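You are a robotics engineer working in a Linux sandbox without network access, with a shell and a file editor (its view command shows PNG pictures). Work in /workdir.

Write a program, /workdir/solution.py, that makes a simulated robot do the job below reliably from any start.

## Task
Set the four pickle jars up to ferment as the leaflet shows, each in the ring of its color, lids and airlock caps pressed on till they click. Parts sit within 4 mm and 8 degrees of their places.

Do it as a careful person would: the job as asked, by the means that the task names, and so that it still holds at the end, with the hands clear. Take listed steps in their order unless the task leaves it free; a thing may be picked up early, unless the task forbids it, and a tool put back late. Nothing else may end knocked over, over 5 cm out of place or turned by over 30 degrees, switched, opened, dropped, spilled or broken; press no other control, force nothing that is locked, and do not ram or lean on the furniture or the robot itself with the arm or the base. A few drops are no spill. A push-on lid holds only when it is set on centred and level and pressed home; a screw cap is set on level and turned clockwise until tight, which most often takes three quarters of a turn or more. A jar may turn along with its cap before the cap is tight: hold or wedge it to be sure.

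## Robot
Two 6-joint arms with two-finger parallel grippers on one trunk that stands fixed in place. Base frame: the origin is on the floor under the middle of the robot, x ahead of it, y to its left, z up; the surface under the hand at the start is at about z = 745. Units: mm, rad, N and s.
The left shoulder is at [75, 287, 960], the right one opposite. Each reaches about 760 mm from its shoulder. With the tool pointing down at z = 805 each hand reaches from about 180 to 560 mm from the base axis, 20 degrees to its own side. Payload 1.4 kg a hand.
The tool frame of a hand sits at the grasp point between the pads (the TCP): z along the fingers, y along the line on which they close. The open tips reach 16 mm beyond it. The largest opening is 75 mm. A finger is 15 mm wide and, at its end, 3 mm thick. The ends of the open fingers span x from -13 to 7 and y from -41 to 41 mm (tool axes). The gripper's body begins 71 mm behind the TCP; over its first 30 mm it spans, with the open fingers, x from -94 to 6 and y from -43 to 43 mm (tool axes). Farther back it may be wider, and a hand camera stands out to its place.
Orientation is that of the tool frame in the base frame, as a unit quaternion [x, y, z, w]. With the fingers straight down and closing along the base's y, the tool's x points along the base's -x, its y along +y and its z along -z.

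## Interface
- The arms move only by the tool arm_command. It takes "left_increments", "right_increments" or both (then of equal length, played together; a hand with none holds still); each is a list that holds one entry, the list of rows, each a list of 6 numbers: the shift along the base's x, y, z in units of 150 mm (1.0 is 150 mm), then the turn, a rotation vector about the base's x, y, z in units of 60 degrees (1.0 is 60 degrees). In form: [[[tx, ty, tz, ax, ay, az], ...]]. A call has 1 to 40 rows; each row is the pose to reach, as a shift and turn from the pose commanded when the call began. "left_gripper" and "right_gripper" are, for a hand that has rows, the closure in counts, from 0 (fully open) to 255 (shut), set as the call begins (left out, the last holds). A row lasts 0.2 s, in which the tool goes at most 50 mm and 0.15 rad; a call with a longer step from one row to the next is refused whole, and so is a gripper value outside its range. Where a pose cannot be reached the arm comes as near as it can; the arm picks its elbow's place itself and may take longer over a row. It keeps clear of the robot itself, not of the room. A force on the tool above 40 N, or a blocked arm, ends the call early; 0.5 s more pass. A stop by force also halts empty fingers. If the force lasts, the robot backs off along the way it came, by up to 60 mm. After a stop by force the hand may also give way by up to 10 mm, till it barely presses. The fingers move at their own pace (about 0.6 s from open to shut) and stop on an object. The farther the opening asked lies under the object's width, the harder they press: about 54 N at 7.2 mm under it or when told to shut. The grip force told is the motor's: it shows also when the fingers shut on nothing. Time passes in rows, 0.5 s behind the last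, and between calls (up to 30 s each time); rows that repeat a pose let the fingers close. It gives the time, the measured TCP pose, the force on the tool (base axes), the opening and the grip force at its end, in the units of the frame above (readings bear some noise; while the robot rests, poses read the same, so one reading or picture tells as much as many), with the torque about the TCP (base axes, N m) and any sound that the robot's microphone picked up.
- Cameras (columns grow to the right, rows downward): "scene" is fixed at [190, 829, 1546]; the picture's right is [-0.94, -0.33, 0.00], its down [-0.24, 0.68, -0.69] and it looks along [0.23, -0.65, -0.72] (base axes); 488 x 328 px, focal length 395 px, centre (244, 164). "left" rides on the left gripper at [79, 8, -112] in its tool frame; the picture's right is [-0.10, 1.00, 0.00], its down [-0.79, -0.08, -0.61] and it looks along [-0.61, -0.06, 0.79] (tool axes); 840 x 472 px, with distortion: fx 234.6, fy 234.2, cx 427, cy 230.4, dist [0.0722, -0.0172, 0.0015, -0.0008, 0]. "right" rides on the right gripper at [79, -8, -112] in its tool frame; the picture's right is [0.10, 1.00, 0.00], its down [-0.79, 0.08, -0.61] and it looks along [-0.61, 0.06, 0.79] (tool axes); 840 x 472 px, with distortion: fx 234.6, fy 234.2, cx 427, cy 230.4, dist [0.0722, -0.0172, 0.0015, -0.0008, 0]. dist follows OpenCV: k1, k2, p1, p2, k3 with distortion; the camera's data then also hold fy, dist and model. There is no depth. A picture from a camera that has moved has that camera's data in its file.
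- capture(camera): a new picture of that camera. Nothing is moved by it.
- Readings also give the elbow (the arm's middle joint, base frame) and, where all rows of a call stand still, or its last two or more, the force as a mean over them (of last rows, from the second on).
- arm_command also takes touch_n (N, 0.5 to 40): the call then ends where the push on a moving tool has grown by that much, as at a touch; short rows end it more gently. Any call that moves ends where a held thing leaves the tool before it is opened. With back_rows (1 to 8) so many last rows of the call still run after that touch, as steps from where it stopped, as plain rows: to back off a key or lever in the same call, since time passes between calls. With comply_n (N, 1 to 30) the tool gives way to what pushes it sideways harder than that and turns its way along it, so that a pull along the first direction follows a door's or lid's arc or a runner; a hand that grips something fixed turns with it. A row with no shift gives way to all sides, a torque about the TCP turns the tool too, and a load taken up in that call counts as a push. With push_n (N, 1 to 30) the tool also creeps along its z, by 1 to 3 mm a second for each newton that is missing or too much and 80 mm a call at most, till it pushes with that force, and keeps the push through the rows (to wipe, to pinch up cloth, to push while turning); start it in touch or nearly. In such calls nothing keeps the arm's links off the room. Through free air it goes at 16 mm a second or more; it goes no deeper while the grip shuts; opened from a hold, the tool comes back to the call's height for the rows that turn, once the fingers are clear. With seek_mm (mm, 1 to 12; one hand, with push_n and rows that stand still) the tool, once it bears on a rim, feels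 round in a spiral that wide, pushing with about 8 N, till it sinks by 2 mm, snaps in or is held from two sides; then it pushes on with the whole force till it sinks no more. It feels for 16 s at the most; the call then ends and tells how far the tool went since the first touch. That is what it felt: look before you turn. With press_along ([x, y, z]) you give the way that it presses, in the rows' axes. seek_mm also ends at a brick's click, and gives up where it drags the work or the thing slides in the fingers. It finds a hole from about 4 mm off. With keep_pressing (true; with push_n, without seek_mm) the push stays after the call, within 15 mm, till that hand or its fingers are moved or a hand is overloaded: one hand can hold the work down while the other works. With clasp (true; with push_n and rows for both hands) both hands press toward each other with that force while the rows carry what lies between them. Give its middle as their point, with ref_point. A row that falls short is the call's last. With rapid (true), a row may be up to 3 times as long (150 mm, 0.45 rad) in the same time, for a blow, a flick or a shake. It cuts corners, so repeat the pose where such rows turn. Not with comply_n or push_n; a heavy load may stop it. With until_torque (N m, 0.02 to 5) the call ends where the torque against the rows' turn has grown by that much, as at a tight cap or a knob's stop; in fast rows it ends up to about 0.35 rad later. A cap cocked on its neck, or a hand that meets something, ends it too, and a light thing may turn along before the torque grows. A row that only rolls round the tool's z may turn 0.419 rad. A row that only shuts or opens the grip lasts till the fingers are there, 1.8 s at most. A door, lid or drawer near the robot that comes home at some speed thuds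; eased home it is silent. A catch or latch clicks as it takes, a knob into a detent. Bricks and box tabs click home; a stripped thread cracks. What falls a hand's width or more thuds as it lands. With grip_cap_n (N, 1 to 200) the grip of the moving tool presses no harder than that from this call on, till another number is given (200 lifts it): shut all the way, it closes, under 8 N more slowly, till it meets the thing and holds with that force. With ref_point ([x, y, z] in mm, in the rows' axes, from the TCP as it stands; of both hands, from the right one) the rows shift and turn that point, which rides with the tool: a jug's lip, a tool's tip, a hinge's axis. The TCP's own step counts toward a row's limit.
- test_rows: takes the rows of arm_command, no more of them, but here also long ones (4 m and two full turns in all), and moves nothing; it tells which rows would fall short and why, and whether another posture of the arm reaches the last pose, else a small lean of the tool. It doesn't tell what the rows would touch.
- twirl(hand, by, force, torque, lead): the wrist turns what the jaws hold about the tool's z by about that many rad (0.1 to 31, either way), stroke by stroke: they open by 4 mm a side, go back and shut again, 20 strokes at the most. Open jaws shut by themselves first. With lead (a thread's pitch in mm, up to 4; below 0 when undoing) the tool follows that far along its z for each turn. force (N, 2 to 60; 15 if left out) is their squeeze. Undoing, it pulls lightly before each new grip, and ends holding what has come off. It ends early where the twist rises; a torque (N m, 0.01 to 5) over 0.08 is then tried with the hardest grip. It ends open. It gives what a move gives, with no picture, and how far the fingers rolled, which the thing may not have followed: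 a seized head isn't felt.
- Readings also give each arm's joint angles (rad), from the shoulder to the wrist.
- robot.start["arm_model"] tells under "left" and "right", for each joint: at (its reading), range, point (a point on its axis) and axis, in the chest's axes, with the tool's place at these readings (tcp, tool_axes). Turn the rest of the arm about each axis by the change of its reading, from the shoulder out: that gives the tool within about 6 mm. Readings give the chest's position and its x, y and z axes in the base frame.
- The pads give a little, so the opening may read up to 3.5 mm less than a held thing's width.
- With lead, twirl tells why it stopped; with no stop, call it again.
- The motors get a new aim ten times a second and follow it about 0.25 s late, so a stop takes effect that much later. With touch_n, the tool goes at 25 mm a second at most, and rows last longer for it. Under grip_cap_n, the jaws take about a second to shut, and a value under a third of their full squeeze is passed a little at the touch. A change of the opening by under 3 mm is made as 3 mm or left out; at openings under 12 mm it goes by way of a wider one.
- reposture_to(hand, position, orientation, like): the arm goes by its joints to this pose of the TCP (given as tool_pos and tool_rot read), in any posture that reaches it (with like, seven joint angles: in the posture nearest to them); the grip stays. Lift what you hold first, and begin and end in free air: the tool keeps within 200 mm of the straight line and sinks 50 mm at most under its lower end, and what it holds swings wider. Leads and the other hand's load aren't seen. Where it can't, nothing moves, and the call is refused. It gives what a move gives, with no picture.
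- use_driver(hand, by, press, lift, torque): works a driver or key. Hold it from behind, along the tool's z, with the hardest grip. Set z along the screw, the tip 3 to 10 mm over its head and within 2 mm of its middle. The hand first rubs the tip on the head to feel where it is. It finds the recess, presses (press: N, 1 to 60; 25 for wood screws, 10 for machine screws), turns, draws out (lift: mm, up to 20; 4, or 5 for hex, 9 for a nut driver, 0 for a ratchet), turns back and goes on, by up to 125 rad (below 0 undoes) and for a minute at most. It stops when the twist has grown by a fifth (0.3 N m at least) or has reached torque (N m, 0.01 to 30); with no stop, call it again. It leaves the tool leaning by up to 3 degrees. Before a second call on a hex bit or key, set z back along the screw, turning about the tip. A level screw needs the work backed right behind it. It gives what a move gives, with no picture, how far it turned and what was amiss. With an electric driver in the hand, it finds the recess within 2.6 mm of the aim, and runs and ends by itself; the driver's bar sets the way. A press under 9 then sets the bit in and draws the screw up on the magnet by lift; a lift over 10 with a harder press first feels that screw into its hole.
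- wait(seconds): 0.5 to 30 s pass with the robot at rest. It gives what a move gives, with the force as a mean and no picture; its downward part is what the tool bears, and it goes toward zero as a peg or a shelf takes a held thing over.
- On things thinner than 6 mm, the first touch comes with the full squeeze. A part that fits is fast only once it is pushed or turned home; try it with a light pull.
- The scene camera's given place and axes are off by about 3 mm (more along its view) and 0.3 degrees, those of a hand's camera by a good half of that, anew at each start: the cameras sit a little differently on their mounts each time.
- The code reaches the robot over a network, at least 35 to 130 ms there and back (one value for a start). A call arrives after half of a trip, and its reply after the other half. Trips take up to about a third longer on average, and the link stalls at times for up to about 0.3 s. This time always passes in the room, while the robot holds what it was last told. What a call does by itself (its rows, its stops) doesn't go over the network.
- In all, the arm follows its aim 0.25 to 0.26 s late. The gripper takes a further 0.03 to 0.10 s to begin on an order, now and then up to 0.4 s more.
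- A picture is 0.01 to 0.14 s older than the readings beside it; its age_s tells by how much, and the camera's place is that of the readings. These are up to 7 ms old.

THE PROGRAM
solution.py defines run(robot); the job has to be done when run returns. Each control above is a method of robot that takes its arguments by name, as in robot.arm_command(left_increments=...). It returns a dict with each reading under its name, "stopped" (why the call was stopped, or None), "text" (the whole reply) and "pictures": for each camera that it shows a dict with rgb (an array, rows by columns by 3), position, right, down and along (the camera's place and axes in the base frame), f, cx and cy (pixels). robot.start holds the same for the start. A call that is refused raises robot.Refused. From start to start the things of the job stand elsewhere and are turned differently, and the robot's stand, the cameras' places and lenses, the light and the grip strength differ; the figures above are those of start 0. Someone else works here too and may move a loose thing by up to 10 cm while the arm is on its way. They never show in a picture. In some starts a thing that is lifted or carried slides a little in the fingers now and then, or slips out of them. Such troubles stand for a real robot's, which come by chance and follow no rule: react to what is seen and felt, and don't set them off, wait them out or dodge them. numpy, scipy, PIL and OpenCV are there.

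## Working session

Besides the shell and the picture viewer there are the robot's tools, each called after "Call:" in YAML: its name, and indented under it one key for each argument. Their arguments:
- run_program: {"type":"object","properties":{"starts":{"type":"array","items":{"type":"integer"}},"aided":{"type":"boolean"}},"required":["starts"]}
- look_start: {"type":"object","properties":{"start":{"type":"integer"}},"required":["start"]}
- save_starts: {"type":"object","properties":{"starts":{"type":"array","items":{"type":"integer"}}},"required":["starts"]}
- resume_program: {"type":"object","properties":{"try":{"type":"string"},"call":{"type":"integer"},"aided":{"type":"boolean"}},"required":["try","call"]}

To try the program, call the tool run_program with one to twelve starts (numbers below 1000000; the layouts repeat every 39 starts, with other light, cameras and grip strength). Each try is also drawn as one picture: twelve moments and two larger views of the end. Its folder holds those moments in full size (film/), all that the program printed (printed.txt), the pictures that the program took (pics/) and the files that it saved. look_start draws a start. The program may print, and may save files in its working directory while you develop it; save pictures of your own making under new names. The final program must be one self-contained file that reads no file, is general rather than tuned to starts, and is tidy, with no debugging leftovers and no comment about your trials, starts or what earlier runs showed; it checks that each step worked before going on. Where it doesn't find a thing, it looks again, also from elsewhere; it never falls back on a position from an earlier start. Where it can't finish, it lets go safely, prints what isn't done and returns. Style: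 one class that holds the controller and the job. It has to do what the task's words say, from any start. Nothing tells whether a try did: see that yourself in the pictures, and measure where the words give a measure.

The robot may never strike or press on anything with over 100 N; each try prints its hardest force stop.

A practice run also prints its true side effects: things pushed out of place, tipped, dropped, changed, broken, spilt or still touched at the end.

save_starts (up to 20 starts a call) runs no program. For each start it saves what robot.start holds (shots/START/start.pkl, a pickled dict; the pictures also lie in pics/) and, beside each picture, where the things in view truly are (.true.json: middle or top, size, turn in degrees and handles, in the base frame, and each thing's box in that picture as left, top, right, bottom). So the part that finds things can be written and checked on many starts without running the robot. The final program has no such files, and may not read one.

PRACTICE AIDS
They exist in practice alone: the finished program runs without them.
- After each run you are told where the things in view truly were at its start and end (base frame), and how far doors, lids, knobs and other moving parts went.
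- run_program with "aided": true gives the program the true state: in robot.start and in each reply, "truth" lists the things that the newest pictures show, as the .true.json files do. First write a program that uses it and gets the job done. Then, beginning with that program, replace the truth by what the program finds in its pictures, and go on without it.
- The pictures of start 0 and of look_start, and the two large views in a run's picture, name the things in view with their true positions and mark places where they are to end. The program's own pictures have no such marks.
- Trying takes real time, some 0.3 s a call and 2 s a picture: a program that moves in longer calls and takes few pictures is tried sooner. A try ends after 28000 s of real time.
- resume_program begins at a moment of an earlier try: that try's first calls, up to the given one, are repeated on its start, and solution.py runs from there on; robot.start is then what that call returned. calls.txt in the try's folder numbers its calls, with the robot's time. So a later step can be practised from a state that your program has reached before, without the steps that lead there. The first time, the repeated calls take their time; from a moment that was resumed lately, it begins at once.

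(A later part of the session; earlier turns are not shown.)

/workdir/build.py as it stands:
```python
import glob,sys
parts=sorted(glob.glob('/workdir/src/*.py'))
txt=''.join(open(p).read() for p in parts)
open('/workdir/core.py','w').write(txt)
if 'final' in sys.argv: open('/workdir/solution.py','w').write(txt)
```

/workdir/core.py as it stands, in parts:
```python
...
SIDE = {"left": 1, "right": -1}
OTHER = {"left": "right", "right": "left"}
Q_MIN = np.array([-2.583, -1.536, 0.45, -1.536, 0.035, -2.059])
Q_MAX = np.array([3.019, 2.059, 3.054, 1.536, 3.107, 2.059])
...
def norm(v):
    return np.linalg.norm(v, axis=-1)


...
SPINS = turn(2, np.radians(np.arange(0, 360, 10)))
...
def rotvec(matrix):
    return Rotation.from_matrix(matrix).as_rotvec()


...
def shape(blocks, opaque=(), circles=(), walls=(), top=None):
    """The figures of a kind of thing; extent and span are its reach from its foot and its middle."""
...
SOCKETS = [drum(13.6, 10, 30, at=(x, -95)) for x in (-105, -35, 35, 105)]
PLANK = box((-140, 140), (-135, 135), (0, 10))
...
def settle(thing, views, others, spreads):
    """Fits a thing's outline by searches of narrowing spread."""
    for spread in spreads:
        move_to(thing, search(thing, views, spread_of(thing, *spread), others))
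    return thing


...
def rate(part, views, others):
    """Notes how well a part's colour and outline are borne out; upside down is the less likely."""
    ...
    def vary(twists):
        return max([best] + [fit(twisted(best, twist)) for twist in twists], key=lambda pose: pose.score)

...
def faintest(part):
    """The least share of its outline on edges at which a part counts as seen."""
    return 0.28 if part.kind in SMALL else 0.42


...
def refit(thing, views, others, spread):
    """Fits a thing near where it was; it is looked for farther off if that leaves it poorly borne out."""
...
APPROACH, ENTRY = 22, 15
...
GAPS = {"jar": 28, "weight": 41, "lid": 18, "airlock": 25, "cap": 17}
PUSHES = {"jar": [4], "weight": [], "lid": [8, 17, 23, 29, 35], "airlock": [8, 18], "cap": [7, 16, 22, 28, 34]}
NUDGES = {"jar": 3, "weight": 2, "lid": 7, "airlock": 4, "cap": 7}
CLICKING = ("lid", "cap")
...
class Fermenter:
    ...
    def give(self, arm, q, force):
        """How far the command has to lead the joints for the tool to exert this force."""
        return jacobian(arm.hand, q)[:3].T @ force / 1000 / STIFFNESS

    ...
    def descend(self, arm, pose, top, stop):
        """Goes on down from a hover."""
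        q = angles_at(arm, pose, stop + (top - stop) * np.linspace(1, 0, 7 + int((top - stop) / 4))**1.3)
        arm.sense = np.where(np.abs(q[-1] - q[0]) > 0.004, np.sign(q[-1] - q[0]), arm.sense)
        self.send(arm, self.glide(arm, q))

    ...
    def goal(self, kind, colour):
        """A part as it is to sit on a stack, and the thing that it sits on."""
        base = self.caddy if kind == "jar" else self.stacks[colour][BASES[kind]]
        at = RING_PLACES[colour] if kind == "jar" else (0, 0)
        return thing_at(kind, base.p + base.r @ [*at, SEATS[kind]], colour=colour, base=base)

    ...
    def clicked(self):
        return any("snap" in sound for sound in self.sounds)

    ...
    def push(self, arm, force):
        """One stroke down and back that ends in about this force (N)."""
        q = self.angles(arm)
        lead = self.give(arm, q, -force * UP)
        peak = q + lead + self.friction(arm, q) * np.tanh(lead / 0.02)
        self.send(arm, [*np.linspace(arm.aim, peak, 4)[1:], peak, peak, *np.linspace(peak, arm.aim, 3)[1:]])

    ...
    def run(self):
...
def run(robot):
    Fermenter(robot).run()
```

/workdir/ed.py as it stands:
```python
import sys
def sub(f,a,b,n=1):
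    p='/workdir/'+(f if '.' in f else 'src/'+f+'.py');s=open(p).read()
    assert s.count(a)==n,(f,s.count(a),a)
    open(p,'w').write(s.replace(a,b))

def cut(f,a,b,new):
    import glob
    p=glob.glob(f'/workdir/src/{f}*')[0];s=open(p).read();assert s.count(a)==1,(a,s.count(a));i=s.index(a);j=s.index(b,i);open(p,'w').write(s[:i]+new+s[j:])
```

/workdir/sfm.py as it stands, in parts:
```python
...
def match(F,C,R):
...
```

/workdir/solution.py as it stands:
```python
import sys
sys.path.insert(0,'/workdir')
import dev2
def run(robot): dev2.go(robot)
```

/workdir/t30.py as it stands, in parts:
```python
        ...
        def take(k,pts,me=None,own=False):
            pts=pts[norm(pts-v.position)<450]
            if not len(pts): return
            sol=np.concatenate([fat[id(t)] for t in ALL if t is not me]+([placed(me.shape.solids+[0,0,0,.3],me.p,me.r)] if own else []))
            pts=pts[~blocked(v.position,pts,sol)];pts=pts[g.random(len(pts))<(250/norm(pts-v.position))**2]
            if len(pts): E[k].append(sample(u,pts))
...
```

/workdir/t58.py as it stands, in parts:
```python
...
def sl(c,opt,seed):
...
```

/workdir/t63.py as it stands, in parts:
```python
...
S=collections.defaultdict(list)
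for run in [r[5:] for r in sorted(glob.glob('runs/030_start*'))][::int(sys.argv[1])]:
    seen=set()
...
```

```bash
cd /workdir; cat src/75_look.py src/80_job.py src/85_act.py src/99_run.py
```

```text
    # ---- looking

    def look_round(self):
        """Pictures of the table by the free hands, from above all that may stand there."""
        lift = max([0] + [part.p[2] + part.shape.height - 860 for stack in self.stacks.values() for part in stack])
        fixtures, views = self.fixtures, []
        self.fixtures = fixtures + [obstacle([box((150, 900), (-900, 900), (700, 880 + lift))])]
        try:
            for arm in sorted(self.arms, key=lambda arm: -self.tool(arm)[0][2]):
                self.travel(arm, REST, None if arm.part else WIDEST)
            for arm in (arm for arm in self.arms if not arm.part):
                lookouts = LOOKOUTS + min(self.setbacks, 2) * self.random.normal(0, [8, 12, 0, 4, 0, 0], LOOKOUTS.shape)
                for lookout in lookouts * [1, SIDE[arm.hand], 1, SIDE[arm.hand], 1, SIDE[arm.hand]]:
                    q = inverse(arm.hand, lookout[:3] + lift * UP, tool_down(*np.radians(lookout[3:])))
                    if joint_room(q) > 0.04 and clearance(arm, q[None], WIDEST, self.obstacles(arm))[0] > 10:
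                        self.travel(arm, q)
                        views.append(self.capture(arm))
                self.travel(arm, REST)
        finally:
            self.fixtures = fixtures
        return views

    def learn_room(self, views):
        """Calibrates arms and cameras, and finds the table with the caddy, the boards and the leaflet."""
        calibration = calibrate(views)
        if len(calibration.points) < 60 or calibration.miss > 0.6:
            raise Setback("the pictures do not fit together")
        for arm in self.arms:
            own = [view for view in views if view.hand == arm.hand]
            arm.error, arm.balance = calibration.errors[arm.hand], arm.balance * white_balance(own)
        for view in views:
            view.smooth = smoothed(view.rgb, self.arms[view.hand == "right"].balance)
            mask_hands(view)
        caddy, wood = find_caddy(views), tint_maps(views, TABLE)["table"]
        if not caddy:
            raise Setback("the caddy is not to be seen")
        top = find_table(wood)
        self.caddy, self.boards = caddy, find_boards(views, top)
        anchor([caddy] + self.boards, views, None, calibration)
        self.leaflet, covered = find_leaflet(wood, top & (ground_heights([caddy] + self.boards) == TABLE))
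        self.things, self.area = [caddy], top & ~covered
        self.find_missing(views)
        anchor(self.things + self.boards, views, self.heights(), calibration)
        self.grounds = [TABLE_TOP] + [obstacle([PLANK], board.p, board.r) for board in self.boards]
        self.fixtures = [BODY, self.leaflet] + [obstacle(SOCKETS, board.p, board.r)
                                                for board in self.boards if board.kind == "rack"]

    def heights(self):
        return ground_heights(self.boards + [thing for thing in self.things if thing.seated])

    def missing(self):
        """How many parts of each kind and tint are not known, or much in doubt."""
        sure = [thing for thing in self.things if thing.seated or thing.doubts < 2]
        wanted = [(kind, tint, count - sum(thing.kind == kind and thing.tint == tint for thing in sure))
                  for kind, tint, count in KIT]
        return [each for each in wanted if each[2] > 0]

    def find_missing(self, views):
        self.things += find_parts(self.missing(), views, self.area, self.leaflet, self.heights(),
                                  self.things + self.boards)

    def review(self, views):
        """Brings the caddy, the stacks and the loose parts up to date with new pictures."""
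        known = [thing for thing in self.things + self.boards if all(thing is not arm.part for arm in self.arms)]
        for _ in range(2):
            adjust(known, [spread_of(thing, 0.1, 0.1, 0.001) for thing in known], views, [])
        caddy, found = copy_of(self.caddy), find_caddy(views)
        share = refit(caddy, views, [thing for thing in self.things if thing is not self.caddy], (1.5, 0.5, 0.01))
        self.move_caddy(found if found and support(all_marks(found, views, 1, []))[0] > share + 0.08 else caddy)
        for colour, stack in self.stacks.items():
            while stack and not self.sits_well(stack[-1], colour, nearest_views(views, middle(stack[-1]), 9)):
                self.forget(stack.pop())
        if self.holder():
            return
        for part in [thing for thing in self.things if not thing.seated]:
            near, old = nearest_views(views, middle(part), 9), copy_of(part)
            rate(settle(part, near, self.things, [(1.5, 1, 0.04)]), near, self.things)
            if part.score < 0.8 * old.score or apart(part, old)[0] > 3:
                self.forget(part)
        for kind in PARTS:
            for goal in self.goals(kind):
                self.look_at_place(goal, nearest_views(views, middle(goal), 9))
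        self.find_missing(views)

    def move_caddy(self, pose):
        for part in itertools.chain(*self.stacks.values()):
            part.p = np.r_[(pose.p + pose.r @ self.caddy.r.T @ (part.p - self.caddy.p))[:2], part.p[2]]
        move_to(self.caddy, pose)

    def look_at_place(self, goal, views):
        """Finds a part that has come to lie in or on an open place."""
        for kind, tint, count in self.missing():
            if kind == goal.kind and (kind != "jar" or tint == goal.colour):
                part = thing_at(kind, goal.p, tint=tint)
                share = refit(part, views, self.things, (2, 2, 0.06))
                if rate(part, views, [self.caddy]).match > 0.25 and share > faintest(part) + 0.04:
                    self.things.append(part)
                    if kind in ("jar", "weight") and in_place(part, goal):
                        self.seat(part, goal)

    def forget(self, part):
        self.things = [thing for thing in self.things if thing is not part]

    def sits_well(self, part, colour, views):
        """Whether the top part of a stack is in its place: it is, unless the views clearly tell otherwise."""
        goal = self.goal(part.kind, colour)
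        share = refit(part, views, self.things, (1.5, 1.5, 0.03))
        if share > faintest(part) and in_place(part, goal):
            part.p, part.r = np.r_[middle(part)[:2], goal.p[2]], np.eye(3)
            return True
        move_to(part, goal)
        unclear = share < faintest(part) + 0.1 and not part.doubts and rate(part, views, []).match > 0.2
        return unclear or part.kind in CLICKING

    def watch(self, arm, place, anew=False):
        """Has the other hand's camera look at a part's place from the side; anew, from somewhere else."""
        observer, target = self.other(arm), place.goal.p + UP * (GAPS[place.goal.kind] - 12)
        q, eyes = viewpoints(observer, target, (200, 240, 290, 350))
        sight, beside = eyes - target, unit((place.p + place.r @ CAMERA - target)[:2])
        cost = (3 * (unit(sight[:, :2]) @ beside)**2 + norm(sight) / 120 + 4 * (unit(sight)[:, 2] - 0.4)**2
                + posture_cost(q) / 2)
        change = np.abs(q - self.angles(observer)).max(1)
        cost += (change < 0.3) + self.random.uniform(0, 0.5, len(q)) if anew else 0.4 * (change > 0.05)
        still = [thing for thing in self.things if thing is not arm.part]
        obstacles = still + self.fixtures + self.grounds + [
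            each for angles in angles_at(arm, place, [0, 35, 70]) for each in arm_obstacles(arm, angles, WIDEST)]
        solids = [placed(drum_solids(thing.shape.blocks), thing.p, thing.r) for thing in still
                  if thing.kind in PARTS and 30 < norm((thing.p - target)[:2]) < 250]
        solids.append(placed(loft_solids(hand_lofts(arm.hand, arm.grip.width), 2), place.p + UP * 20, place.r))
        best, solids, rim = None, np.concatenate(solids), SPINS[::4, :, 0] * place.goal.shape.radius
        points = np.vstack([target + rim + UP * height for height in (-25, -10, 5, 20)])
        for k in np.argsort(cost)[:300]:
            if best is not None and cost[k] > cost[best]:
                break
            if clearance(observer, q[k:k + 1], WIDEST, obstacles, limit=30.0)[0] > 29:
                cost[k] += 6 * blocked(eyes[k], points, solids).mean()
                best = k if best is None or cost[k] < cost[best] else best
        if best is not None and change[best] > 0.05:
            self.travel(observer, q[best], WIDEST)

    def sight_part(self, arm, part):
        """Looks at a part that a hand is about to take, and at the things round it."""
        giver, old = self.holder(), copy_of(part)
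        views = [self.capture(each) for each in (arm, giver) if each]
        spread = (2, 2, 0.05) if giver else (2, 0.4, 0.015)
        share = refit(part, views, self.things, spread)
        adjust([part], [spread_of(part, *spread)], views, self.things, None if giver else [old])
        if giver:
            self.note_grip(giver, part, giver.grip)
        elif share < faintest(part) or apart(part, old)[0] > 3.5 or is_gone(part, views[0], self.things):
            move_to(part, old)
            self.doubt(part)
        for thing in self.things:
            if not (giver or thing.seated or thing is part) and norm(thing.p - part.p) < 200 and is_gone(
                    thing, views[0], self.things):
                self.doubt(thing)
        return apart(part, old)

    def find_load(self, arm, views, others, spread):
        """Fits a held part; where it shows poorly, it may have slid and swung between the pads."""
        part, (p, axes) = arm.part, self.tool(arm)
        held, share, sound = copy_of(part), refit(part, views, others, spread), self.grips_well(arm, arm.grip)
        if sound and share > faintest(part) + 0.08:
            return
        others, least = [other for other in others if other is not part], max(share + 0.1, 0.55) * sound
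        pinch, down = p + 12 * axes[:, 2], unit(axes[:, 1] * axes[2, 1] - UP)
        for by, r in itertools.product(np.arange(0, part.shape.height / 2, 8),
                                       rot(np.outer(np.arange(-7, 8) * 0.2, axes[:, 1]))):
            pose = copy_of(held, p=pinch + r @ (held.p + by * down - pinch), r=r @ held.r)
            share = refit(pose, views, others, (2, 2, 0.06))
            if share > least:
                least = share
                move_to(part, pose)

    def check_load(self, arm):
        """Looks whether a part that was just lifted has shifted much in the fingers."""
        held = copy_of(arm.part)
        self.find_load(arm, [self.capture(arm)], self.things, (1, 1, 0.02))
        if (apart(arm.part, held) > [6, 0.15]).any():
            self.note_grip(arm, arm.part, arm.grip)
        else:
            move_to(arm.part, held)

    def doubt(self, thing):
        """Calls for a new look round, unless one has already found the thing unmoved."""
        thing.doubts += 1
        if thing.doubts < 2:
            raise Setback(f"the {thing.kind} does not show where it was")

    def sight_load(self, arm, goal):
        """Measures the held part and what it is to sit on with both cameras, and renews the goal."""
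        part, views = arm.part, [self.capture(each) for each in (arm, self.other(arm))]
        base = copy_of(goal.base, shape=VENTED_LID if part.kind == "cap" else goal.base.shape)
        level, others = thing_at(base.kind, base.p), [thing for thing in self.things if thing is not goal.base]
        spreads = (1.5, 1.5, 0.02 if part.kind in SMALL else 0.035), (1.5, 0.5, 0.008)
        refit(part, views[:1], others + [base], (1.5, 1.5, 0.01))
        refit(base, views[:1], others, spreads[1])
        register(views[1], [base, part], others + [base])
        self.find_load(arm, views, others + [base], spreads[0])
        if refit(base, views, others, spreads[1]) < 0.4 or norm(base.p - level.p) > 6:
            move_to(base, goal.base)
            self.doubt(goal.base)
        adjust([part, base], [spread_of(thing, *spread) for thing, spread in zip((part, base), spreads)],
               views, others, [part, level])
        if base.kind == "caddy":
            self.move_caddy(base)
        for each in self.stacks[goal.colour]:
            each.p = np.r_[(base.p + base.r[:, 2] * SEATS[part.kind])[:2], each.p[2]]
        move_to(goal, self.goal(part.kind, goal.colour))
        self.note_grip(arm, part, arm.grip)

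    # ---- planning

    def loose(self, kind):
        return [thing for thing in self.things if thing.kind == kind and not thing.seated]

    def goals(self, kind):
        """The open places for a kind of part, those farthest from the arm that fetches them first."""
        goals = [self.goal(kind, colour) for colour, stack in self.stacks.items() if len(stack) == PARTS.index(kind)]
        side = "left" if sum(part.p[1] - self.caddy.p[1] for part in self.loose(kind)) > 0 else "right"
        return sorted(goals, key=lambda goal: -norm(goal.p - arm_base(side)))

    def goal(self, kind, colour):
        """A part as it is to sit on a stack, and the thing that it sits on."""
        base = self.caddy if kind == "jar" else self.stacks[colour][BASES[kind]]
        at = RING_PLACES[colour] if kind == "jar" else (0, 0)
        return thing_at(kind, base.p + base.r @ [*at, SEATS[kind]], colour=colour, base=base)

    def suits(self, part, goal):
        return part.kind == goal.kind and (part.kind != "jar" or part.tint == goal.colour)

    def picking(self, arm, part, grip, brush):
        """The stance for taking a part; with brush, the hand may touch other loose parts."""
        near = [thing for thing in self.things if thing is not part and (thing.seated or not brush)]
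        pick = stance(arm, part, grip, grip.wide, self.grounds, near + self.fixtures)
        return pick and copy_of(pick, cost=pick.cost + part.doubts)

    def plan(self, goal, brush):
        """How to get a part to a goal: the pick (None for a held part), the hand-over if any, and the place."""
        holder = self.holder()
        parts = [part for part in ([holder.part] if holder else self.loose(goal.kind)) if self.suits(part, goal)]
        still = [thing for thing in self.things if not (holder and thing is holder.part)] + self.fixtures
        if not parts:
            return None
        place = holder and placing(holder, goal, holder.grip, self.grounds, still, -1.0)
        if place:
            return Record(pick=None, meeting=None, place=place)
        places = self.ranked(placing(arm, goal, grip, self.grounds, still)
                             for arm in self.arms if arm is not holder for grip in grips(goal.kind))
        best = None
        for place in [] if holder else places:
            if best and place.cost + 0.3 > best.cost:
                break
            for pick in self.ranked(self.picking(place.arm, part, place.grip, brush) for part in parts)[:1]:
                if not best or pick.cost + place.cost < best.cost:
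                    best = Record(pick=pick, meeting=None, place=place, cost=pick.cost + place.cost)
        if best:
            return best
        picks = [Record(arm=holder, grip=holder.grip, cost=0)] if holder else self.ranked(
            self.picking(arm, part, grip, brush) for arm in self.arms for part in parts for grip in grips(goal.kind))
        pairs = [(pick, place) for pick in picks[:30] for place in places if pick.arm is not place.arm]
        for pick, place in sorted(pairs, key=lambda pair: pair[0].cost + pair[0].grip.cost / 4 + pair[1].cost)[:400]:
            poses = meeting(pick, place, still + self.grounds, 4 if holder else 7)
            if poses:
                return Record(pick=None if holder else pick, meeting=poses, place=place)
        return None

    def ranked(self, stances):
        """The stances that there are, the cheapest first; after setbacks, chance varies the choice."""
        stances = [each for each in stances if each]
        for each in stances:
            each.cost += self.random.uniform(0, 0.6 * self.setbacks)
        return sorted(stances, key=lambda each: each.cost)

    # ---- handling

    def fetch(self, arm, part, grip, pose):
        """Takes a part from where it lies, or from the other hand unless it has shifted in there."""
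        giver = self.holder()
        ahead = (rim_points(part.kind) @ part.r.T + part.p - pose.p - 16 * pose.r[:, 2]) @ pose.way
        clear = np.clip(ahead.max() + 10, 30 if giver else 0, 50)
        self.travel(arm, angles_at(arm, pose, clear + APPROACH), grip.wide)
        for _ in range(3):
            self.hover(arm, pose, clear)
            change = self.sight_part(arm, part)
            pose = gripping(part, grip, pose)
            if giver and (change > [5, 0.14]).any():
                self.rise(arm, 40, pose.way)
                return
            if change[0] < 1.5 and norm(np.cross(self.tool(arm)[0] - pose.p, pose.way)) < 2:
                break
        self.descend(arm, pose, clear, 0)
        for _ in range(3):
            if (self.tool(arm)[0] - pose.p) @ pose.way > 1.5:
                self.send(arm, [arm.aim + self.shortfall(arm, angles_at(arm, pose, 0))])
        self.send(arm, [arm.aim], 0)
        if not self.grips_well(arm, grip):
            part.doubts += 1
            self.let_go(arm, grip.wide, pose.way)
            raise Setback(f"the fingers have missed the {part.kind}")
        self.note_grip(arm, part, grip)
        part.doubts, arm.taken_at = 0, self.setbacks
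        if giver:
            self.let_go(giver, giver.grip.wide, -self.tool(giver)[1][:, 2])
        else:
            self.rise(arm, 55, pose.way)
            self.check_load(arm)

    def hand_over(self, giver, grip, poses):
        taker = self.other(giver)
        self.travel(giver, angles_at(giver, poses[0], 0))
        self.fetch(taker, giver.part, grip, gripping(giver.part, grip, poses[1]))

    def deliver(self, arm, place):
        """Lines the held part up over its place and sets it in, unless it has shifted in the hand."""
        part, goal, gap, pose = arm.part, place.goal, GAPS[arm.part.kind] - place.drop, place
        self.travel(arm, angles_at(arm, place, gap + APPROACH))
        self.watch(arm, place)
        hovering, aside = False, np.zeros(3)
        for attempt in range(14):
            self.sight_load(arm, goal)
            pose = gripping(thing_at(part.kind, goal.p + aside + place.drop * UP), arm.grip, pose)
            shifted = norm(pose.p - place.p) > 7 or norm(rotvec(pose.r @ place.r.T)) > 0.12
            if shifted or not self.grips_well(arm, arm.grip):
                return
            lined_up = norm((part.p - goal.p - aside)[:2]) < min(0.6 + 0.2 * attempt, 2) and part.r[2, 2] > 0.999
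            if not (hovering and lined_up):
                self.hover(arm, pose, gap)
                hovering = True
            elif self.insert(arm, pose, goal, place.drop):
                self.seat(part, goal)
                self.let_go(arm, arm.grip.loose)
                if not self.sits_well(part, goal.colour, [self.capture(each) for each in self.arms]):
                    raise Setback(f"the {part.kind} does not show in its place")
                self.setbacks = 0
                return
            else:
                self.rise(arm, goal.p[2] + GAPS[part.kind] + APPROACH - part.p[2])
                self.watch(arm, place, anew=True)
                hovering, aside = False, self.random.normal(0, [0.6, 0.6, 0])
        raise Setback(f"the {part.kind} does not go into its place")

    def insert(self, arm, pose, goal, drop):
        """Lowers the held part into its place and presses it home; tells whether it got there.

        It goes on only once it is past the rim, as the soft arm drags sideways what stops it.
        """
        part, gap, self.sounds = arm.part, GAPS[arm.part.kind], []
        self.descend(arm, pose, gap - drop, gap - drop - ENTRY)
        if part.p[2] > goal.p[2] + gap - ENTRY + 3.5 and norm((part.p - goal.p)[:2]) < 4.5:
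            self.push(arm, NUDGES[part.kind])
        if part.p[2] > goal.p[2] + gap - ENTRY + 3.5:
            return False
        try:
            self.descend(arm, pose, gap - drop - ENTRY, -2)
            for force in PUSHES[part.kind]:
                if not self.clicked() and abs(part.p[2] - goal.p[2]) < (5 if force > 10 else 12):
                    self.push(arm, force)
        except Setback:
            if not (arm.part and self.is_home(part, goal)):
                raise
        return self.is_home(part, goal)

    def clicked(self):
        return any("snap" in sound for sound in self.sounds)

    def is_home(self, part, goal):
        if part.kind in CLICKING:
            return self.clicked()
        return -5 < part.p[2] - goal.p[2] < (17 if part.kind == "weight" else 3.5)

    def push(self, arm, force):
        """One stroke down and back that ends in about this force (N)."""
        q = self.angles(arm)
        lead = self.give(arm, q, -force * UP)
        peak = q + lead + self.friction(arm, q) * np.tanh(lead / 0.02)
        self.send(arm, [*np.linspace(arm.aim, peak, 4)[1:], peak, peak, *np.linspace(peak, arm.aim, 3)[1:]])

    def seat(self, part, goal):
        move_to(part, goal)
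        part.seated, part.doubts, goal.base.doubts = True, 0, 0
        self.stacks[goal.colour].append(part)

    def put_down(self, arm):
        """Sets the held part down on a free and level place near by."""
        part, still, heights, base = arm.part, self.obstacles(arm), self.heights(), arm_base(arm.hand)
        level = ndimage.minimum_filter(heights * self.area, 29) == ndimage.maximum_filter(heights, 29)
        spots = np.dstack([GRID, heights])[level][::7]
        spots = spots[np.min([distance(spots + 20 * UP, thing) for thing in still], 0) > 55]
        spots = spots[np.argsort(norm(spots - base - [330, 0, -200]) + norm(spots - part.p) / 2)[:150:10]]
        for drop, tilt in itertools.product((0, 6, 15, 30), (0, np.pi / 2, -np.pi / 2, np.pi)):
            for spot in spots:
                r = turn(2, np.arctan2(*(spot - base)[1::-1])) @ turn(1, tilt)
                lying = thing_at(part.kind, spot + UP * (drop - (rim_points(part.kind) @ r[2]).min()), r)
                pose = stance(arm, lying, arm.grip, arm.grip.loose, self.grounds, still, 0.0)
                if pose:
                    self.travel(arm, angles_at(arm, pose, 12 + APPROACH))
                    self.hover(arm, pose, 12)
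                    self.descend(arm, pose, 12, -3)
                    self.let_go(arm, arm.grip.loose, pose.way)
                    return
        raise Setback(f"there is no room to put the {part.kind} down")

    # ---- the job

    def step(self, kind):
        """Takes one part of a kind a stage further: into a hand, into the other hand or into its place."""
        for arm in self.arms:
            if arm.adrift:
                self.travel(arm, REST)
        holder = self.holder()
        plans = (self.plan(goal, brush) for brush in (False, True) for goal in self.goals(kind))
        plan = next((plan for plan in plans if plan), None)
        if holder and not (plan and self.grips_well(holder, holder.grip) and self.setbacks < holder.taken_at + 2):
            self.put_down(holder)
            raise Setback(f"the {kind} has to be taken anew")
        if not plan:
            for part in self.loose(kind):
                part.doubts += 1
            raise Setback(f"no {kind} is to be seen within reach")
        if plan.pick:
            self.fetch(plan.pick.arm, plan.pick.part, plan.pick.grip, plan.pick)
        elif plan.meeting:
            self.hand_over(holder, plan.place.grip, plan.meeting)
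        else:
            self.deliver(holder, plan.place)

    def withdraw(self):
        """Gets the hands clear of whatever they were doing."""
        if all(arm.part for arm in self.arms):
            self.let_go(self.arms[0], self.arms[0].grip.wide, -self.tool(self.arms[0])[1][:, 2])
        for arm in self.arms:
            if self.tool(arm)[0][2] < 950 and self.caddy:
                self.rise(arm, 70)

    def survey(self):
        self.withdraw()
        views = self.look_round()
        self.review(views) if self.caddy else self.learn_room(views)

    def run(self):
        informed = False
        for _ in range(160):
            try:
                if not informed:
                    self.survey()
                    informed = True
                done = min(map(len, self.stacks.values()))
                if done == len(PARTS):
                    break
                self.step(PARTS[done])
            except (Setback, self.robot.Refused) as trouble:
                print("Setback:", trouble)
                informed, self.setbacks = False, self.setbacks + 1
                if self.setbacks > 7:
                    break
        self.finish()

    def finish(self):
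        """Lets go of what is still held, moves both hands clear and says what is not done."""
        for action in [self.withdraw] + [functools.partial(self.park, arm) for arm in self.arms]:
            try:
                action()
            except (Setback, self.robot.Refused) as trouble:
                print("Setback:", trouble)
        for colour, stack in self.stacks.items():
            if len(stack) < len(PARTS):
                print(f"Not done in the {colour} ring:", ", ".join(PARTS[len(stack):]))

    def park(self, arm):
        if arm.part:
            self.put_down(arm)
        self.travel(arm, REST)



def run(robot):
    Fermenter(robot).run()
```

```bash
cd /workdir; cat > /tmp/e.py <<'EOF'
from ed import sub, cut
sub('70_control','''"airlock": [8, 18], "cap"''','''"airlock": [8, 18, 28], "cap"''')
sub('70_control','''NUDGES = {"jar": 3, "weight": 2, "lid": 7, "airlock": 4, "cap": 7}''','''NUDGES = {"jar": [3], "weight": [2], "lid": [7], "airlock": [4, 9], "cap": [7]}''')
cut('85_act','''        part, gap, self.sounds = arm.part''','''        except Setback:''','''        part, gap, self.sounds = arm.part, GAPS[arm.part.kind], []
        entered = goal.p[2] + gap - ENTRY + 3.5
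        self.descend(arm, pose, gap - drop, gap - drop - ENTRY)
        for force in NUDGES[part.kind]:
            if part.p[2] > entered and norm((part.p - goal.p)[:2]) < 4.5:
                self.push(arm, force)
        if part.p[2] > entered:
            return False
        try:
            self.descend(arm, pose, gap - drop - ENTRY, -2)
            for force in PUSHES[part.kind]:
                high = part.p[2] - goal.p[2]
                needed = not self.clicked() if part.kind in CLICKING else force < 20 or high > 1.5
                if needed and abs(high) < (6 if force > 10 else 12):
                    self.push(arm, force)
''')
sub('85_act','''< (17 if part.kind == "weight" else 3.5)''','''< {"jar": 3.5, "weight": 17, "airlock": 5.5}[part.kind]''')
sub('75_look','''        refit(base, views[:1], others, spreads[1])
''','''        settle(base, views[:1], others, spreads[1:])
''')
sub('75_look','''        unclear = share < faintest(part) + 0.1 and not part.doubts and rate(part, views, []).match > 0.2
        return unclear or part.kind in CLICKING
''','''        unclear = share < faintest(part) + 0.1 and not part.doubts
        return (unclear or part.kind in CLICKING) and rate(part, views, []).match > 0.2
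''')
sub('85_act','''except (Setback, self.robot.Refused) as trouble:''','''except (Setback, ValueError, self.robot.Refused) as trouble:''',2)
EOF
PYTHONPATH=. python3 /tmp/e.py; python3 build.py; awk 'length>120{print FILENAME": "FNR": "length}' src/*.py; cat t58.py; python3 -m pyflakes core.py 2>&1 | head
```

```text
src/30_shapes.py: 47: 124
src/50_find.py: 263: 122
src/60_plan.py: 99: 122
from rp import *
import core,inspect
src=inspect.getsource(core.edge_marks)
src=src.replace("    order = np.argsort","""    if thing.kind in OPT.get('rare',()):
        rare = ((normal @ normal.T)**8 @ weight + 2)**-OPT.get('pow',0.5)
        weight = weight * rare * weight.sum() / (weight @ rare)
    if thing.kind=='airlock' and OPT.get('stem'):
        weight = weight * np.where((points-thing.p)@thing.r[:,2]<16,OPT['stem'],1)
    order = np.argsort""")
core.OPT={};exec(src,vars(core))
def sl(c,opt,seed):
    core.OPT.clear();core.OPT.update(opt)
    views=[copy_of(v) for v in c.views];things=copy.deepcopy(c.things);ip,ib=[next(i for i,t in enumerate(c.things) if t is x) for x in(c.part,c.base)]
    part,gb=things[ip],things[ib]
    if seed:
        rs=np.random.default_rng(seed+c.n);part.p=part.p+rs.normal(0,[1.3,1.3,0.7])
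        if gb.kind!='caddy': gb.p=gb.p+rs.normal(0,[1.5,1.5,0.3])
    base=copy_of(gb,shape=VENTED_LID if part.kind=='cap' else gb.shape)
    level,others=thing_at(base.kind,base.p),[t for t in things if t is not gb]
    spreads=(1.5,1.5,0.02 if part.kind in SMALL else 0.035),(opt.get('bs',1.5),0.5,0.008)
    near=[t for t in others if t.seated and t.kind in('lid','caddy','jar')] if opt.get('near') else []
    if opt.get('own'):
        refit(part,views[:1],others+[base],(1.5,1.5,0.01));refit(base,views[:1],others,spreads[1])
    register(views[1],[base,part]+near,others+[base])
    s1=refit(part,views,others+[base],spreads[0]);s2=refit(base,views,others,spreads[1])
    if opt.get('twice'):
        register(views[1],[base,part]+near,others+[base]);s1=refit(part,views,others+[base],spreads[0])
    adjust([part,base],[spread_of(t,*s) for t,s in zip((part,base),spreads)],views,others,[part,level])
    g=base.p+base.r[:,2]*SEATS[part.kind] if base.kind!='caddy' else min((base.p+base.r@[*a,0] for a in RING_PLACES.values()),key=lambda q:norm(q-part.p))
    return (middle(part)-g)[:2]-c.truth[:2],s1,s2
if __name__=='__main__':
  OPTS=eval(sys.argv[2]);runs=sys.argv[3:] or [r[5:] for r in sorted(glob.glob('runs/02[89]_start*'))];R=[];H=[];k=0
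  for c in cases(runs,sys.argv[1].split(',')):
    if c.truth is None or c.run=='028_start65' or c.run=='028_start71': continue
    hard=c.run=='029_start65' and c.kind=='airlock' and c.n>520
    if hard and c.n not in(523,644,647,650): continue
    k+=1
    if not hard and k%2 and c.kind=="airlock": continue
    for seed in range(6) if hard else (0,1,2):
        (H if hard else R).append([seed]+[norm(sl(c,o,seed)[0]) for o in OPTS])
  R=np.array(R)
  for s in (0,1,2):
    X=R[R[:,0]==s,1:];print(s,len(X),'median',np.median(X,0),'p90',np.percentile(X,90,axis=0),'>2',(X>2).sum(0))
  if H: H=np.array(H)[:,1:];print('hard',len(H),np.median(H,0),(H>2).sum(0))
python3.13: No module named pyflakes
```

```bash
cd /workdir; python3 - <<'EOF'
s=open('t58.py').read()
i=s.index('src=inspect');j=s.index('def sl(')
s=s[:i]+'core.OPT={}\n'+s[j:]
s=s.replace(";refit(base,views[:1],others,spreads[1])",";(settle(base,views[:1],others,spreads[1:]) if opt['own']==2 else refit(base,views[:1],others,spreads[1]))")
s=s.replace("runs/02[89]_start*","runs/030_start*")
open('t64.py','w').write(s)
EOF
export OMP_NUM_THREADS=1; (timeout 550 python3 t64.py jar,weight,lid "[dict(own=1),dict(own=2)]" > o1.txt 2>&1 &) ; timeout 550 python3 t64.py airlock,cap "[dict(own=1),dict(own=2)]"; sleep 20; cat o1.txt
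```

```text
0 97 median [0.64 0.64] p90 [1.2 1.2] >2 [1 0]
1 97 median [0.66 0.64] p90 [1.22 1.29] >2 [1 2]
2 97 median [0.65 0.61] p90 [1.24 1.23] >2 [2 1]
```

```bash
cd /workdir; cat > /tmp/e.py <<'EOF'
from ed import sub, cut
sub('30_shapes','''    "rack": shape(SOCKETS + [PLANK], SOCKETS, [(*socket[:2], *circle) for socket in SOCKETS
                                               for circle in ((13.6, 10.5), (13.6, 30), (5, 30))], SOCKETS, (140, 135, 10)),
''','''    "rack": shape(SOCKETS + [PLANK], SOCKETS,
                  [(*socket[:2], *circle) for socket in SOCKETS for circle in ((13.6, 10.5), (13.6, 30), (5, 30))],
                  SOCKETS, (140, 135, 10)),
''')
sub('50_find','''        best = vary([np.r_[slide * (spin @ best.r[:, 2]), rotvec(spin)] for spin in SPINS[::2] for slide in slides[4::2]])
''','''        best = vary([np.r_[slide * (spin @ best.r[:, 2]), rotvec(spin)]
                     for spin in SPINS[::2] for slide in slides[4::2]])
''')
sub('60_plan','''    sides = [(giver, p + r @ give.grip.p, r @ give.grip.r), (taker, p + r @ spins @ take.grip.p, r @ spins @ take.grip.r)]
''','''    sides = [(giver, p + r @ give.grip.p, r @ give.grip.r),
             (taker, p + r @ spins @ take.grip.p, r @ spins @ take.grip.r)]
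''')
EOF
PYTHONPATH=. python3 /tmp/e.py; tail -c 200 src/85_act.py | cat -A | tail -5; cat -A src/99_run.py; tail -3 src/70_control.py | cat -A; python3 - <<'EOF'
import re,ast,subprocess
subprocess.run(['python3','build.py'])
s=open('/workdir/core.py').read()
t=ast.parse(s)
names=set()
for n in ast.walk(t):
    if isinstance(n,(ast.FunctionDef,ast.ClassDef)): names.add(n.name)
for n in t.body:
    if isinstance(n,ast.Assign):
        for x in ast.walk(n.targets[0]):
            if isinstance(x,ast.Name): names.add(x.id)
    if isinstance(n,(ast.Import,ast.ImportFrom)):
        for a in n.names: names.add(a.asname or a.name)
for k in sorted(names):
    if len(re.findall(r'\b'+k+r'\b',s))<2: print('unused',k)
L=s.split('\n')
for i,l in enumerate(L):
    if re.match(r'(def|class|@)',l) and not L[i-1].startswith('@') and not(L[i-1]=='' and L[i-2]=='' and L[i-3]!=''): print('blank',i+1,l)
    if re.match(r'    (def|# ----)',l) and (L[i-1]!='' or L[i-2]=='') : print('blank2',i+1,l)
    if l.startswith('# ---') and not (L[i-1]=='' and L[i-2]=='' and L[i-3]!=''): print('blank3',i+1,l)
    if len(l)>120: print('long',i+1)
EOF
```

```text
    def park(self, arm):$
        if arm.part:$
            self.put_down(arm)$
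        self.travel(arm, REST)$
$
$
$
def run(robot):$
    Fermenter(robot).run()$
            self.send(arm, [arm.aim], opening)$
        self.rise(arm, 60, way)$
$
unused OTHER
unused __init__
blank3 16 # ---------------------------------------------------------------------------------- geometry
blank2 752     def feature(rgb):
blank2 962     def fit(pose):
blank2 1047     def fit(*spreads):
blank2 1226     def raised(q, by):
blank 1988 def run(robot):
```

```bash
cd /workdir; cat o1.txt; cat > /tmp/e.py <<'EOF'
from ed import sub, cut
sub('10_geo','''OTHER = {"left": "right", "right": "left"}
''','')
s=open('src/85_act.py').read().rstrip('\n')+'\n\n\n';open('src/85_act.py','w').write(s)
s=open('src/99_run.py').read().lstrip('\n');open('src/99_run.py','w').write(s)
EOF
PYTHONPATH=. python3 /tmp/e.py; cp solution.py stub.py; cat stub.py; python3 build.py final; python3 -c "import solution"; wc solution.py; tail -12 solution.py
```

```text
import sys
sys.path.insert(0,'/workdir')
import dev2
def run(robot): dev2.go(robot)
  1987  12963 101675 solution.py
        for colour, stack in self.stacks.items():
            if len(stack) < len(PARTS):
                print(f"Not done in the {colour} ring:", ", ".join(PARTS[len(stack):]))

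    def park(self, arm):
        if arm.part:
            self.put_down(arm)
        self.travel(arm, REST)


def run(robot):
    Fermenter(robot).run()
```

```bash
cd /workdir; sleep 60; cat o1.txt; ps aux | grep t64 | head -3
```

```text
agent     9305  0.0  0.0   7696  3252 ?        S    18:19   0:00 timeout 550 python3 t64.py jar,weight,lid [dict(own=1),dict(own=2)]
agent     9379  0.0  0.0   4148  2676 ?        R    18:22   0:00 grep t64
```

```bash
cd /workdir; while pgrep -f t64.py >/dev/null; do sleep 5; done; cat o1.txt
```

```text
0 299 median [0.76 0.76] p90 [1.42 1.42] >2 [2 2]
1 299 median [0.76 0.74] p90 [1.45 1.42] >2 [7 4]
2 299 median [0.81 0.79] p90 [1.52 1.48] >2 [4 2]
```

```bash
cd /workdir; cmp core.py solution.py && echo same; ls runs | tail -3
```

```text
same
030_start56
030_start58
030_start69
```

Call:
run_program:
  starts: [49,52,60,63,67,68]

```text
start 49: the program ran to its end; ended at 1274 s after 631 calls; force stops 0; side effects: none; picture: runs/031_start49/film.png
truly, at the start (base frame, mm): fermenting caddy middle [397.0, 66.0, 762.0], turned -90.0 degrees; cucumber pickle jar middle [518.0, 364.0, 804.0], turned -75.0 degrees; pickling weight middle [429.0, 356.0, 768.0], turned -85.0 degrees; airlock middle [292.0, -290.0, 785.0], turned -2.0 degrees; carrot pickle jar middle [389.0, 470.0, 804.0], turned 27.0 degrees; pickling weight middle [348.0, 231.0, 768.0], turned -152.0 degrees; airlock middle [434.0, -373.0, 785.0], turned 34.0 degrees; cabbage pickle jar middle [579.0, 463.0, 800.0], turned -154.0 degrees; pickling weight middle [291.0, 420.0, 768.0], turned 134.0 degrees; airlock middle [269.0, -355.0, 775.0], turned 11.0 degrees; lemon pickle jar middle [482.0, 273.0, 804.0], turned 172.0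 degrees; pickling weight middle [329.0, 301.0, 768.0], turned 65.0 degrees; airlock middle [338.0, -391.0, 775.0], turned 77.0 degrees; fermenting lid middle [506.0, -118.0, 768.0], turned -37.0 degrees; airlock cap middle [282.0, -132.0, 761.0], turned -48.0 degrees; fermenting lid middle [553.0, -205.0, 768.0], turned 176.0 degrees
truly, at the end (base frame, mm): fermenting caddy middle [398.0, 66.0, 762.0], turned -90.0 degrees; cucumber pickle jar middle [448.0, 116.0, 809.0], turned -105.0 degrees; pickling weight middle [448.0, 115.0, 839.0], turned -116.0 degrees; airlock middle [348.0, 115.0, 886.0], turned -2.0 degrees; carrot pickle jar middle [447.0, 15.0, 809.0], turned -43.0 degrees; pickling weight middle [348.0, 115.0, 839.0], turned -170.0 degrees; airlock middle [447.0, 116.0, 886.0], turned 85.0 degrees; cabbage pickle jar middle [348.0, 116.0, 809.0], turned 164.0 degrees; pickling weight middle [347.0, 17.0, 839.0], turned 64.0 degrees; airlock middle [447.0, 15.0, 886.0], turned 121.0 degrees; lemon pickle jar middle [348.0, 17.0, 809.0], turned 143.0 degrees; pickling weight middle [447.0, 15.0, 839.0], turned 25.0 degrees; airlock middle [348.0, 17.0, 886.0], turned 146.0 degrees; fermenting lid middle [447.0, 15.0, 861.0], turned -18.0 degrees; airlock cap middle [447.0, 116.0, 913.0], turned 2.0 degrees; fermenting lid middle [348.0, 116.0, 861.0], turned -144.0 degrees
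Setback: the airlock does not show where it was

start 52: the program ran to its end; ended at 1242 s after 611 calls; force stops 0; side effects: none; picture: runs/031_start52/film.png
truly, at the start (base frame, mm): fermenting caddy middle [453.0, -35.0, 762.0], turned -94.0 degrees; cucumber pickle jar middle [535.0, 255.0, 804.0], turned -81.0 degrees; pickling weight middle [455.0, 232.0, 768.0], turned 9.0 degrees; airlock middle [513.0, -481.0, 775.0], turned -128.0 degrees; carrot pickle jar middle [441.0, 385.0, 804.0], turned 23.0 degrees; pickling weight middle [410.0, 112.0, 765.0], turned -159.0 degrees; airlock middle [397.0, -492.0, 775.0], turned 61.0 degrees; cabbage pickle jar middle [540.0, 372.0, 804.0], turned -36.0 degrees; pickling weight middle [336.0, 329.0, 768.0], turned -171.0 degrees; airlock middle [637.0, -368.0, 775.0], turned -153.0 degrees; lemon pickle jar middle [533.0, 165.0, 804.0], turned -116.0 degrees; pickling weight middle [361.0, 241.0, 768.0], turned 45.0 degrees; airlock middle [327.0, -506.0, 775.0], turned -47.0 degrees; fermenting lid middle [555.0, -223.0, 768.0], turned 139.0 degrees; airlock cap middle [332.0, -224.0, 761.0], turned -1.0 degrees; fermenting lid middle [567.0, -320.0, 768.0], turned 5.0 degrees
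truly, at the end (base frame, mm): fermenting caddy middle [453.0, -35.0, 762.0], turned -94.0 degrees; cucumber pickle jar middle [506.0, 12.0, 809.0], turned -111.0 degrees; pickling weight middle [504.0, 12.0, 839.0], turned -19.0 degrees; airlock middle [400.0, -81.0, 886.0], turned -69.0 degrees; carrot pickle jar middle [500.0, -88.0, 809.0], turned -26.0 degrees; pickling weight middle [404.0, 18.0, 839.0], turned 120.0 degrees; airlock middle [407.0, 18.0, 886.0], turned 132.0 degrees; cabbage pickle jar middle [406.0, 18.0, 809.0], turned -87.0 degrees; pickling weight middle [399.0, -82.0, 839.0], turned 140.0 degrees; airlock middle [506.0, 12.0, 886.0], turned -113.0 degrees; lemon pickle jar middle [400.0, -82.0, 809.0], turned -137.0 degrees; pickling weight middle [500.0, -87.0, 839.0], turned 4.0 degrees; airlock middle [501.0, -88.0, 886.0], turned 13.0 degrees; fermenting lid middle [406.0, 18.0, 861.0], turned 167.0 degrees; airlock cap middle [506.0, 12.0, 913.0], turned 10.0 degrees; fermenting lid middle [400.0, -82.0, 861.0], turned 35.0 degrees

start 60: the program ran to its end; ended at 1719 s after 770 calls; force stops 0; side effects: none; picture: runs/031_start60/film.png
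truly, at the start (base frame, mm): fermenting caddy middle [479.0, 51.0, 762.0], turned -24.0 degrees; cucumber pickle jar middle [560.0, 340.0, 804.0], turned -80.0 degrees; pickling weight middle [470.0, 340.0, 768.0], turned -90.0 degrees; airlock middle [638.0, -379.0, 775.0], turned -96.0 degrees; carrot pickle jar middle [497.0, 468.0, 804.0], turned -61.0 degrees; pickling weight middle [342.0, 238.0, 768.0], turned -9.0 degrees; airlock middle [505.0, -335.0, 787.0], turned -90.0 degrees; cabbage pickle jar middle [628.0, 435.0, 801.0], turned -65.0 degrees; pickling weight middle [389.0, 486.0, 764.0], turned 91.0 degrees; airlock middle [629.0, -330.0, 775.0], turned 12.0 degrees; lemon pickle jar middle [560.0, 250.0, 804.0], turned -115.0 degrees; pickling weight middle [361.0, 309.0, 768.0], turned 13.0 degrees; airlock middle [531.0, -405.0, 775.0], turned -139.0 degrees; fermenting lid middle [580.0, -132.0, 768.0], turned -9.0 degrees; airlock cap middle [365.0, -130.0, 761.0], turned -90.0 degrees; fermenting lid middle [602.0, -239.0, 768.0], turned 146.0 degrees
truly, at the end (base frame, mm): fermenting caddy middle [479.0, 51.0, 762.0], turned -24.0 degrees; cucumber pickle jar middle [454.0, 117.0, 809.0], turned -109.0 degrees; pickling weight middle [413.0, 26.0, 839.0], turned -130.0 degrees; airlock middle [505.0, -14.0, 886.0], turned -55.0 degrees; carrot pickle jar middle [546.0, 76.0, 809.0], turned -109.0 degrees; pickling weight middle [545.0, 74.0, 839.0], turned -19.0 degrees; airlock middle [412.0, 26.0, 886.0], turned -41.0 degrees; cabbage pickle jar middle [412.0, 26.0, 809.0], turned -100.0 degrees; pickling weight middle [453.0, 116.0, 839.0], turned -12.0 degrees; airlock middle [454.0, 116.0, 886.0], turned 92.0 degrees; lemon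 pickle jar middle [505.0, -15.0, 809.0], turned -165.0 degrees; pickling weight middle [505.0, -16.0, 839.0], turned -16.0 degrees; airlock middle [546.0, 76.0, 886.0], turned -89.0 degrees; fermenting lid middle [454.0, 117.0, 861.0], turned 15.0 degrees; airlock cap middle [546.0, 76.0, 913.0], turned -50.0 degrees; fermenting lid middle [505.0, -15.0, 861.0], turned 166.0 degrees
Setback: the airlock does not show where it was
Setback: the airlock does not show where it was
Setback: the airlock does not show where it was
Setback: no airlock is to be seen within reach

start 63: the program ran to its end; ended at 1157 s after 569 calls; force stops 0; side effects: none; picture: runs/031_start63/film.png
truly, at the start (base frame, mm): fermenting caddy middle [386.0, -10.0, 762.0], turned -90.0 degrees; cucumber pickle jar middle [493.0, 307.0, 804.0], turned 43.0 degrees; pickling weight middle [354.0, 312.0, 768.0], turned -85.0 degrees; airlock middle [440.0, -444.0, 775.0], turned -14.0 degrees; carrot pickle jar middle [337.0, 416.0, 804.0], turned 146.0 degrees; pickling weight middle [372.0, 170.0, 765.0], turned -64.0 degrees; airlock middle [343.0, -434.0, 775.0], turned 87.0 degrees; cabbage pickle jar middle [461.0, 411.0, 804.0], turned -24.0 degrees; pickling weight middle [238.0, 364.0, 768.0], turned 105.0 degrees; airlock middle [541.0, -450.0, 775.0], turned 164.0 degrees; lemon pickle jar middle [527.0, 202.0, 800.0], turned -155.0 degrees; pickling weight middle [274.0, 274.0, 768.0], turned 150.0 degrees; airlock middle [221.0, -367.0, 775.0], turned -6.0 degrees; fermenting lid middle [526.0, -188.0, 765.0], turned -120.0 degrees; airlock cap middle [265.0, -180.0, 761.0], turned -90.0 degrees; fermenting lid middle [460.0, -290.0, 768.0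], turned -90.0 degrees
truly, at the end (base frame, mm): fermenting caddy middle [386.0, -10.0, 762.0], turned -90.0 degrees; cucumber pickle jar middle [436.0, 40.0, 809.0], turned 23.0 degrees; pickling weight middle [434.0, -61.0, 839.0], turned -124.0 degrees; airlock middle [436.0, 40.0, 886.0], turned 47.0 degrees; carrot pickle jar middle [435.0, -61.0, 809.0], turned 86.0 degrees; airlock middle [336.0, 40.0, 886.0], turned 167.0 degrees; pickling weight middle [336.0, -60.0, 839.0], turned -25.0 degrees; airlock middle [436.0, -61.0, 886.0], turned -146.0 degrees; lemon pickle jar middle [336.0, -61.0, 809.0], turned 162.0 degrees; pickling weight middle [435.0, 40.0, 839.0], turned 170.0 degrees; airlock middle [336.0, -60.0, 886.0], turned 115.0 degrees; fermenting lid middle [336.0, -61.0, 861.0], turned -87.0 degrees; airlock cap middle [436.0, 40.0, 913.0], turned -30.0 degrees; airlock cap middle [436.0, -61.0, 913.0], turned -130.0 degrees; fermenting lid middle [436.0, 40.0, 861.0], turned -179.0 degrees; airlock cap middle [336.0, -60.0, 913.0], turned -100.0 degrees

start 67: the program ran to its end; ended at 1166 s after 580 calls; force stops 0; side effects: none; picture: runs/031_start67/film.png
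truly, at the start (base frame, mm): fermenting caddy middle [398.0, 24.0, 762.0], turned -94.0 degrees; cucumber pickle jar middle [497.0, 354.0, 804.0], turned -79.0 degrees; pickling weight middle [385.0, 357.0, 768.0], turned 32.0 degrees; airlock middle [582.0, -309.0, 775.0], turned 97.0 degrees; carrot pickle jar middle [405.0, 442.0, 804.0], turned -104.0 degrees; pickling weight middle [263.0, 245.0, 767.0], turned 101.0 degrees; airlock middle [330.0, -302.0, 785.0], turned -6.0 degrees; cabbage pickle jar middle [490.0, 485.0, 804.0], turned -91.0 degrees; pickling weight middle [303.0, 412.0, 768.0], turned 56.0 degrees; airlock middle [271.0, -265.0, 775.0], turned 67.0 degrees; lemon pickle jar middle [571.0, 231.0, 800.0], turned 42.0 degrees; pickling weight middle [288.0, 323.0, 768.0], turned -134.0 degrees; airlock middle [508.0, -407.0, 775.0], turned 126.0 degrees; fermenting lid middle [570.0, -116.0, 764.0], turned 166.0 degrees; airlock cap middle [286.0, -164.0, 761.0], turned 134.0 degrees; fermenting lid middle [510.0, -240.0, 768.0], turned -90.0 degrees
truly, at the end (base frame, mm): fermenting caddy middle [398.0, 24.0, 762.0], turned -94.0 degrees; cucumber pickle jar middle [453.0, 70.0, 809.0], turned -118.0 degrees; pickling weight middle [444.0, -31.0, 839.0], turned -18.0 degrees; airlock middle [452.0, 69.0, 886.0], turned 137.0 degrees; carrot pickle jar middle [445.0, -30.0, 809.0], turned -165.0 degrees; pickling weight middle [352.0, 78.0, 839.0], turned -1.0 degrees; airlock middle [445.0, -30.0, 886.0], turned 13.0 degrees; cabbage pickle jar middle [352.0, 79.0, 809.0], turned -141.0 degrees; pickling weight middle [452.0, 69.0, 839.0], turned -5.0 degrees; airlock middle [345.0, -22.0, 886.0], turned 77.0 degrees; lemon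 pickle jar middle [345.0, -22.0, 809.0], turned -5.0 degrees; pickling weight middle [345.0, -22.0, 839.0], turned 138.0 degrees; airlock middle [352.0, 79.0, 886.0], turned -172.0 degrees; fermenting lid middle [345.0, -22.0, 861.0], turned -173.0 degrees; airlock cap middle [452.0, 69.0, 913.0], turned 154.0 degrees; fermenting lid middle [445.0, -30.0, 861.0], turned -60.0 degrees

start 68: the program ran to its end; ended at 1102 s after 545 calls; force stops 0; side effects: none; picture: runs/031_start68/film.png
truly, at the start (base frame, mm): fermenting caddy middle [465.0, 72.0, 762.0], turned 173.0 degrees; cucumber pickle jar middle [511.0, 361.0, 804.0], turned -72.0 degrees; pickling weight middle [433.0, 326.0, 768.0], turned -6.0 degrees; airlock middle [629.0, -365.0, 775.0], turned -169.0 degrees; carrot pickle jar middle [475.0, 460.0, 804.0], turned -105.0 degrees; pickling weight middle [551.0, 277.0, 768.0], turned -120.0 degrees; airlock middle [464.0, -330.0, 785.0], turned 13.0 degrees; cabbage pickle jar middle [565.0, 461.0, 804.0], turned -85.0 degrees; pickling weight middle [342.0, 458.0, 768.0], turned 54.0 degrees; airlock middle [627.0, -308.0, 775.0], turned 167.0 degrees; lemon pickle jar middle [317.0, 260.0, 800.0], turned -98.0 degrees; pickling weight middle [339.0, 344.0, 768.0], turned -42.0 degrees; airlock middle [409.0, -395.0, 775.0], turned -67.0 degrees; fermenting lid middle [619.0, -121.0, 764.0], turned -29.0 degrees; airlock cap middle [348.0, -109.0, 761.0], turned 89.0 degrees; fermenting lid middle [615.0, -240.0, 767.0], turned 88.0 degrees
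truly, at the end (base frame, mm): fermenting caddy middle [465.0, 73.0, 762.0], turned 173.0 degrees; cucumber pickle jar middle [508.0, 17.0, 809.0], turned -112.0 degrees; pickling weight middle [422.0, 128.0, 839.0], turned -26.0 degrees; airlock middle [408.0, 30.0, 886.0], turned -120.0 degrees; carrot pickle jar middle [408.0, 29.0, 809.0], turned -165.0 degrees; pickling weight middle [407.0, 29.0, 839.0], turned -160.0 degrees; airlock middle [521.0, 115.0, 886.0], turned 53.0 degrees; cabbage pickle jar middle [521.0, 115.0, 809.0], turned -124.0 degrees; pickling weight middle [507.0, 16.0, 839.0], turned -7.0 degrees; airlock middle [508.0, 17.0, 886.0], turned -144.0 degrees; lemon pickle jar middle [422.0, 128.0, 809.0], turned -81.0 degrees; pickling weight middle [520.0, 114.0, 839.0], turned -70.0 degrees; airlock middle [422.0, 128.0, 886.0], turned -7.0 degrees; fermenting lid middle [508.0, 17.0, 861.0], turned -8.0 degrees; airlock cap middle [422.0, 128.0, 913.0], turned 169.0 degrees; fermenting lid middle [408.0, 29.0, 861.0], turned 127.0 degrees
```

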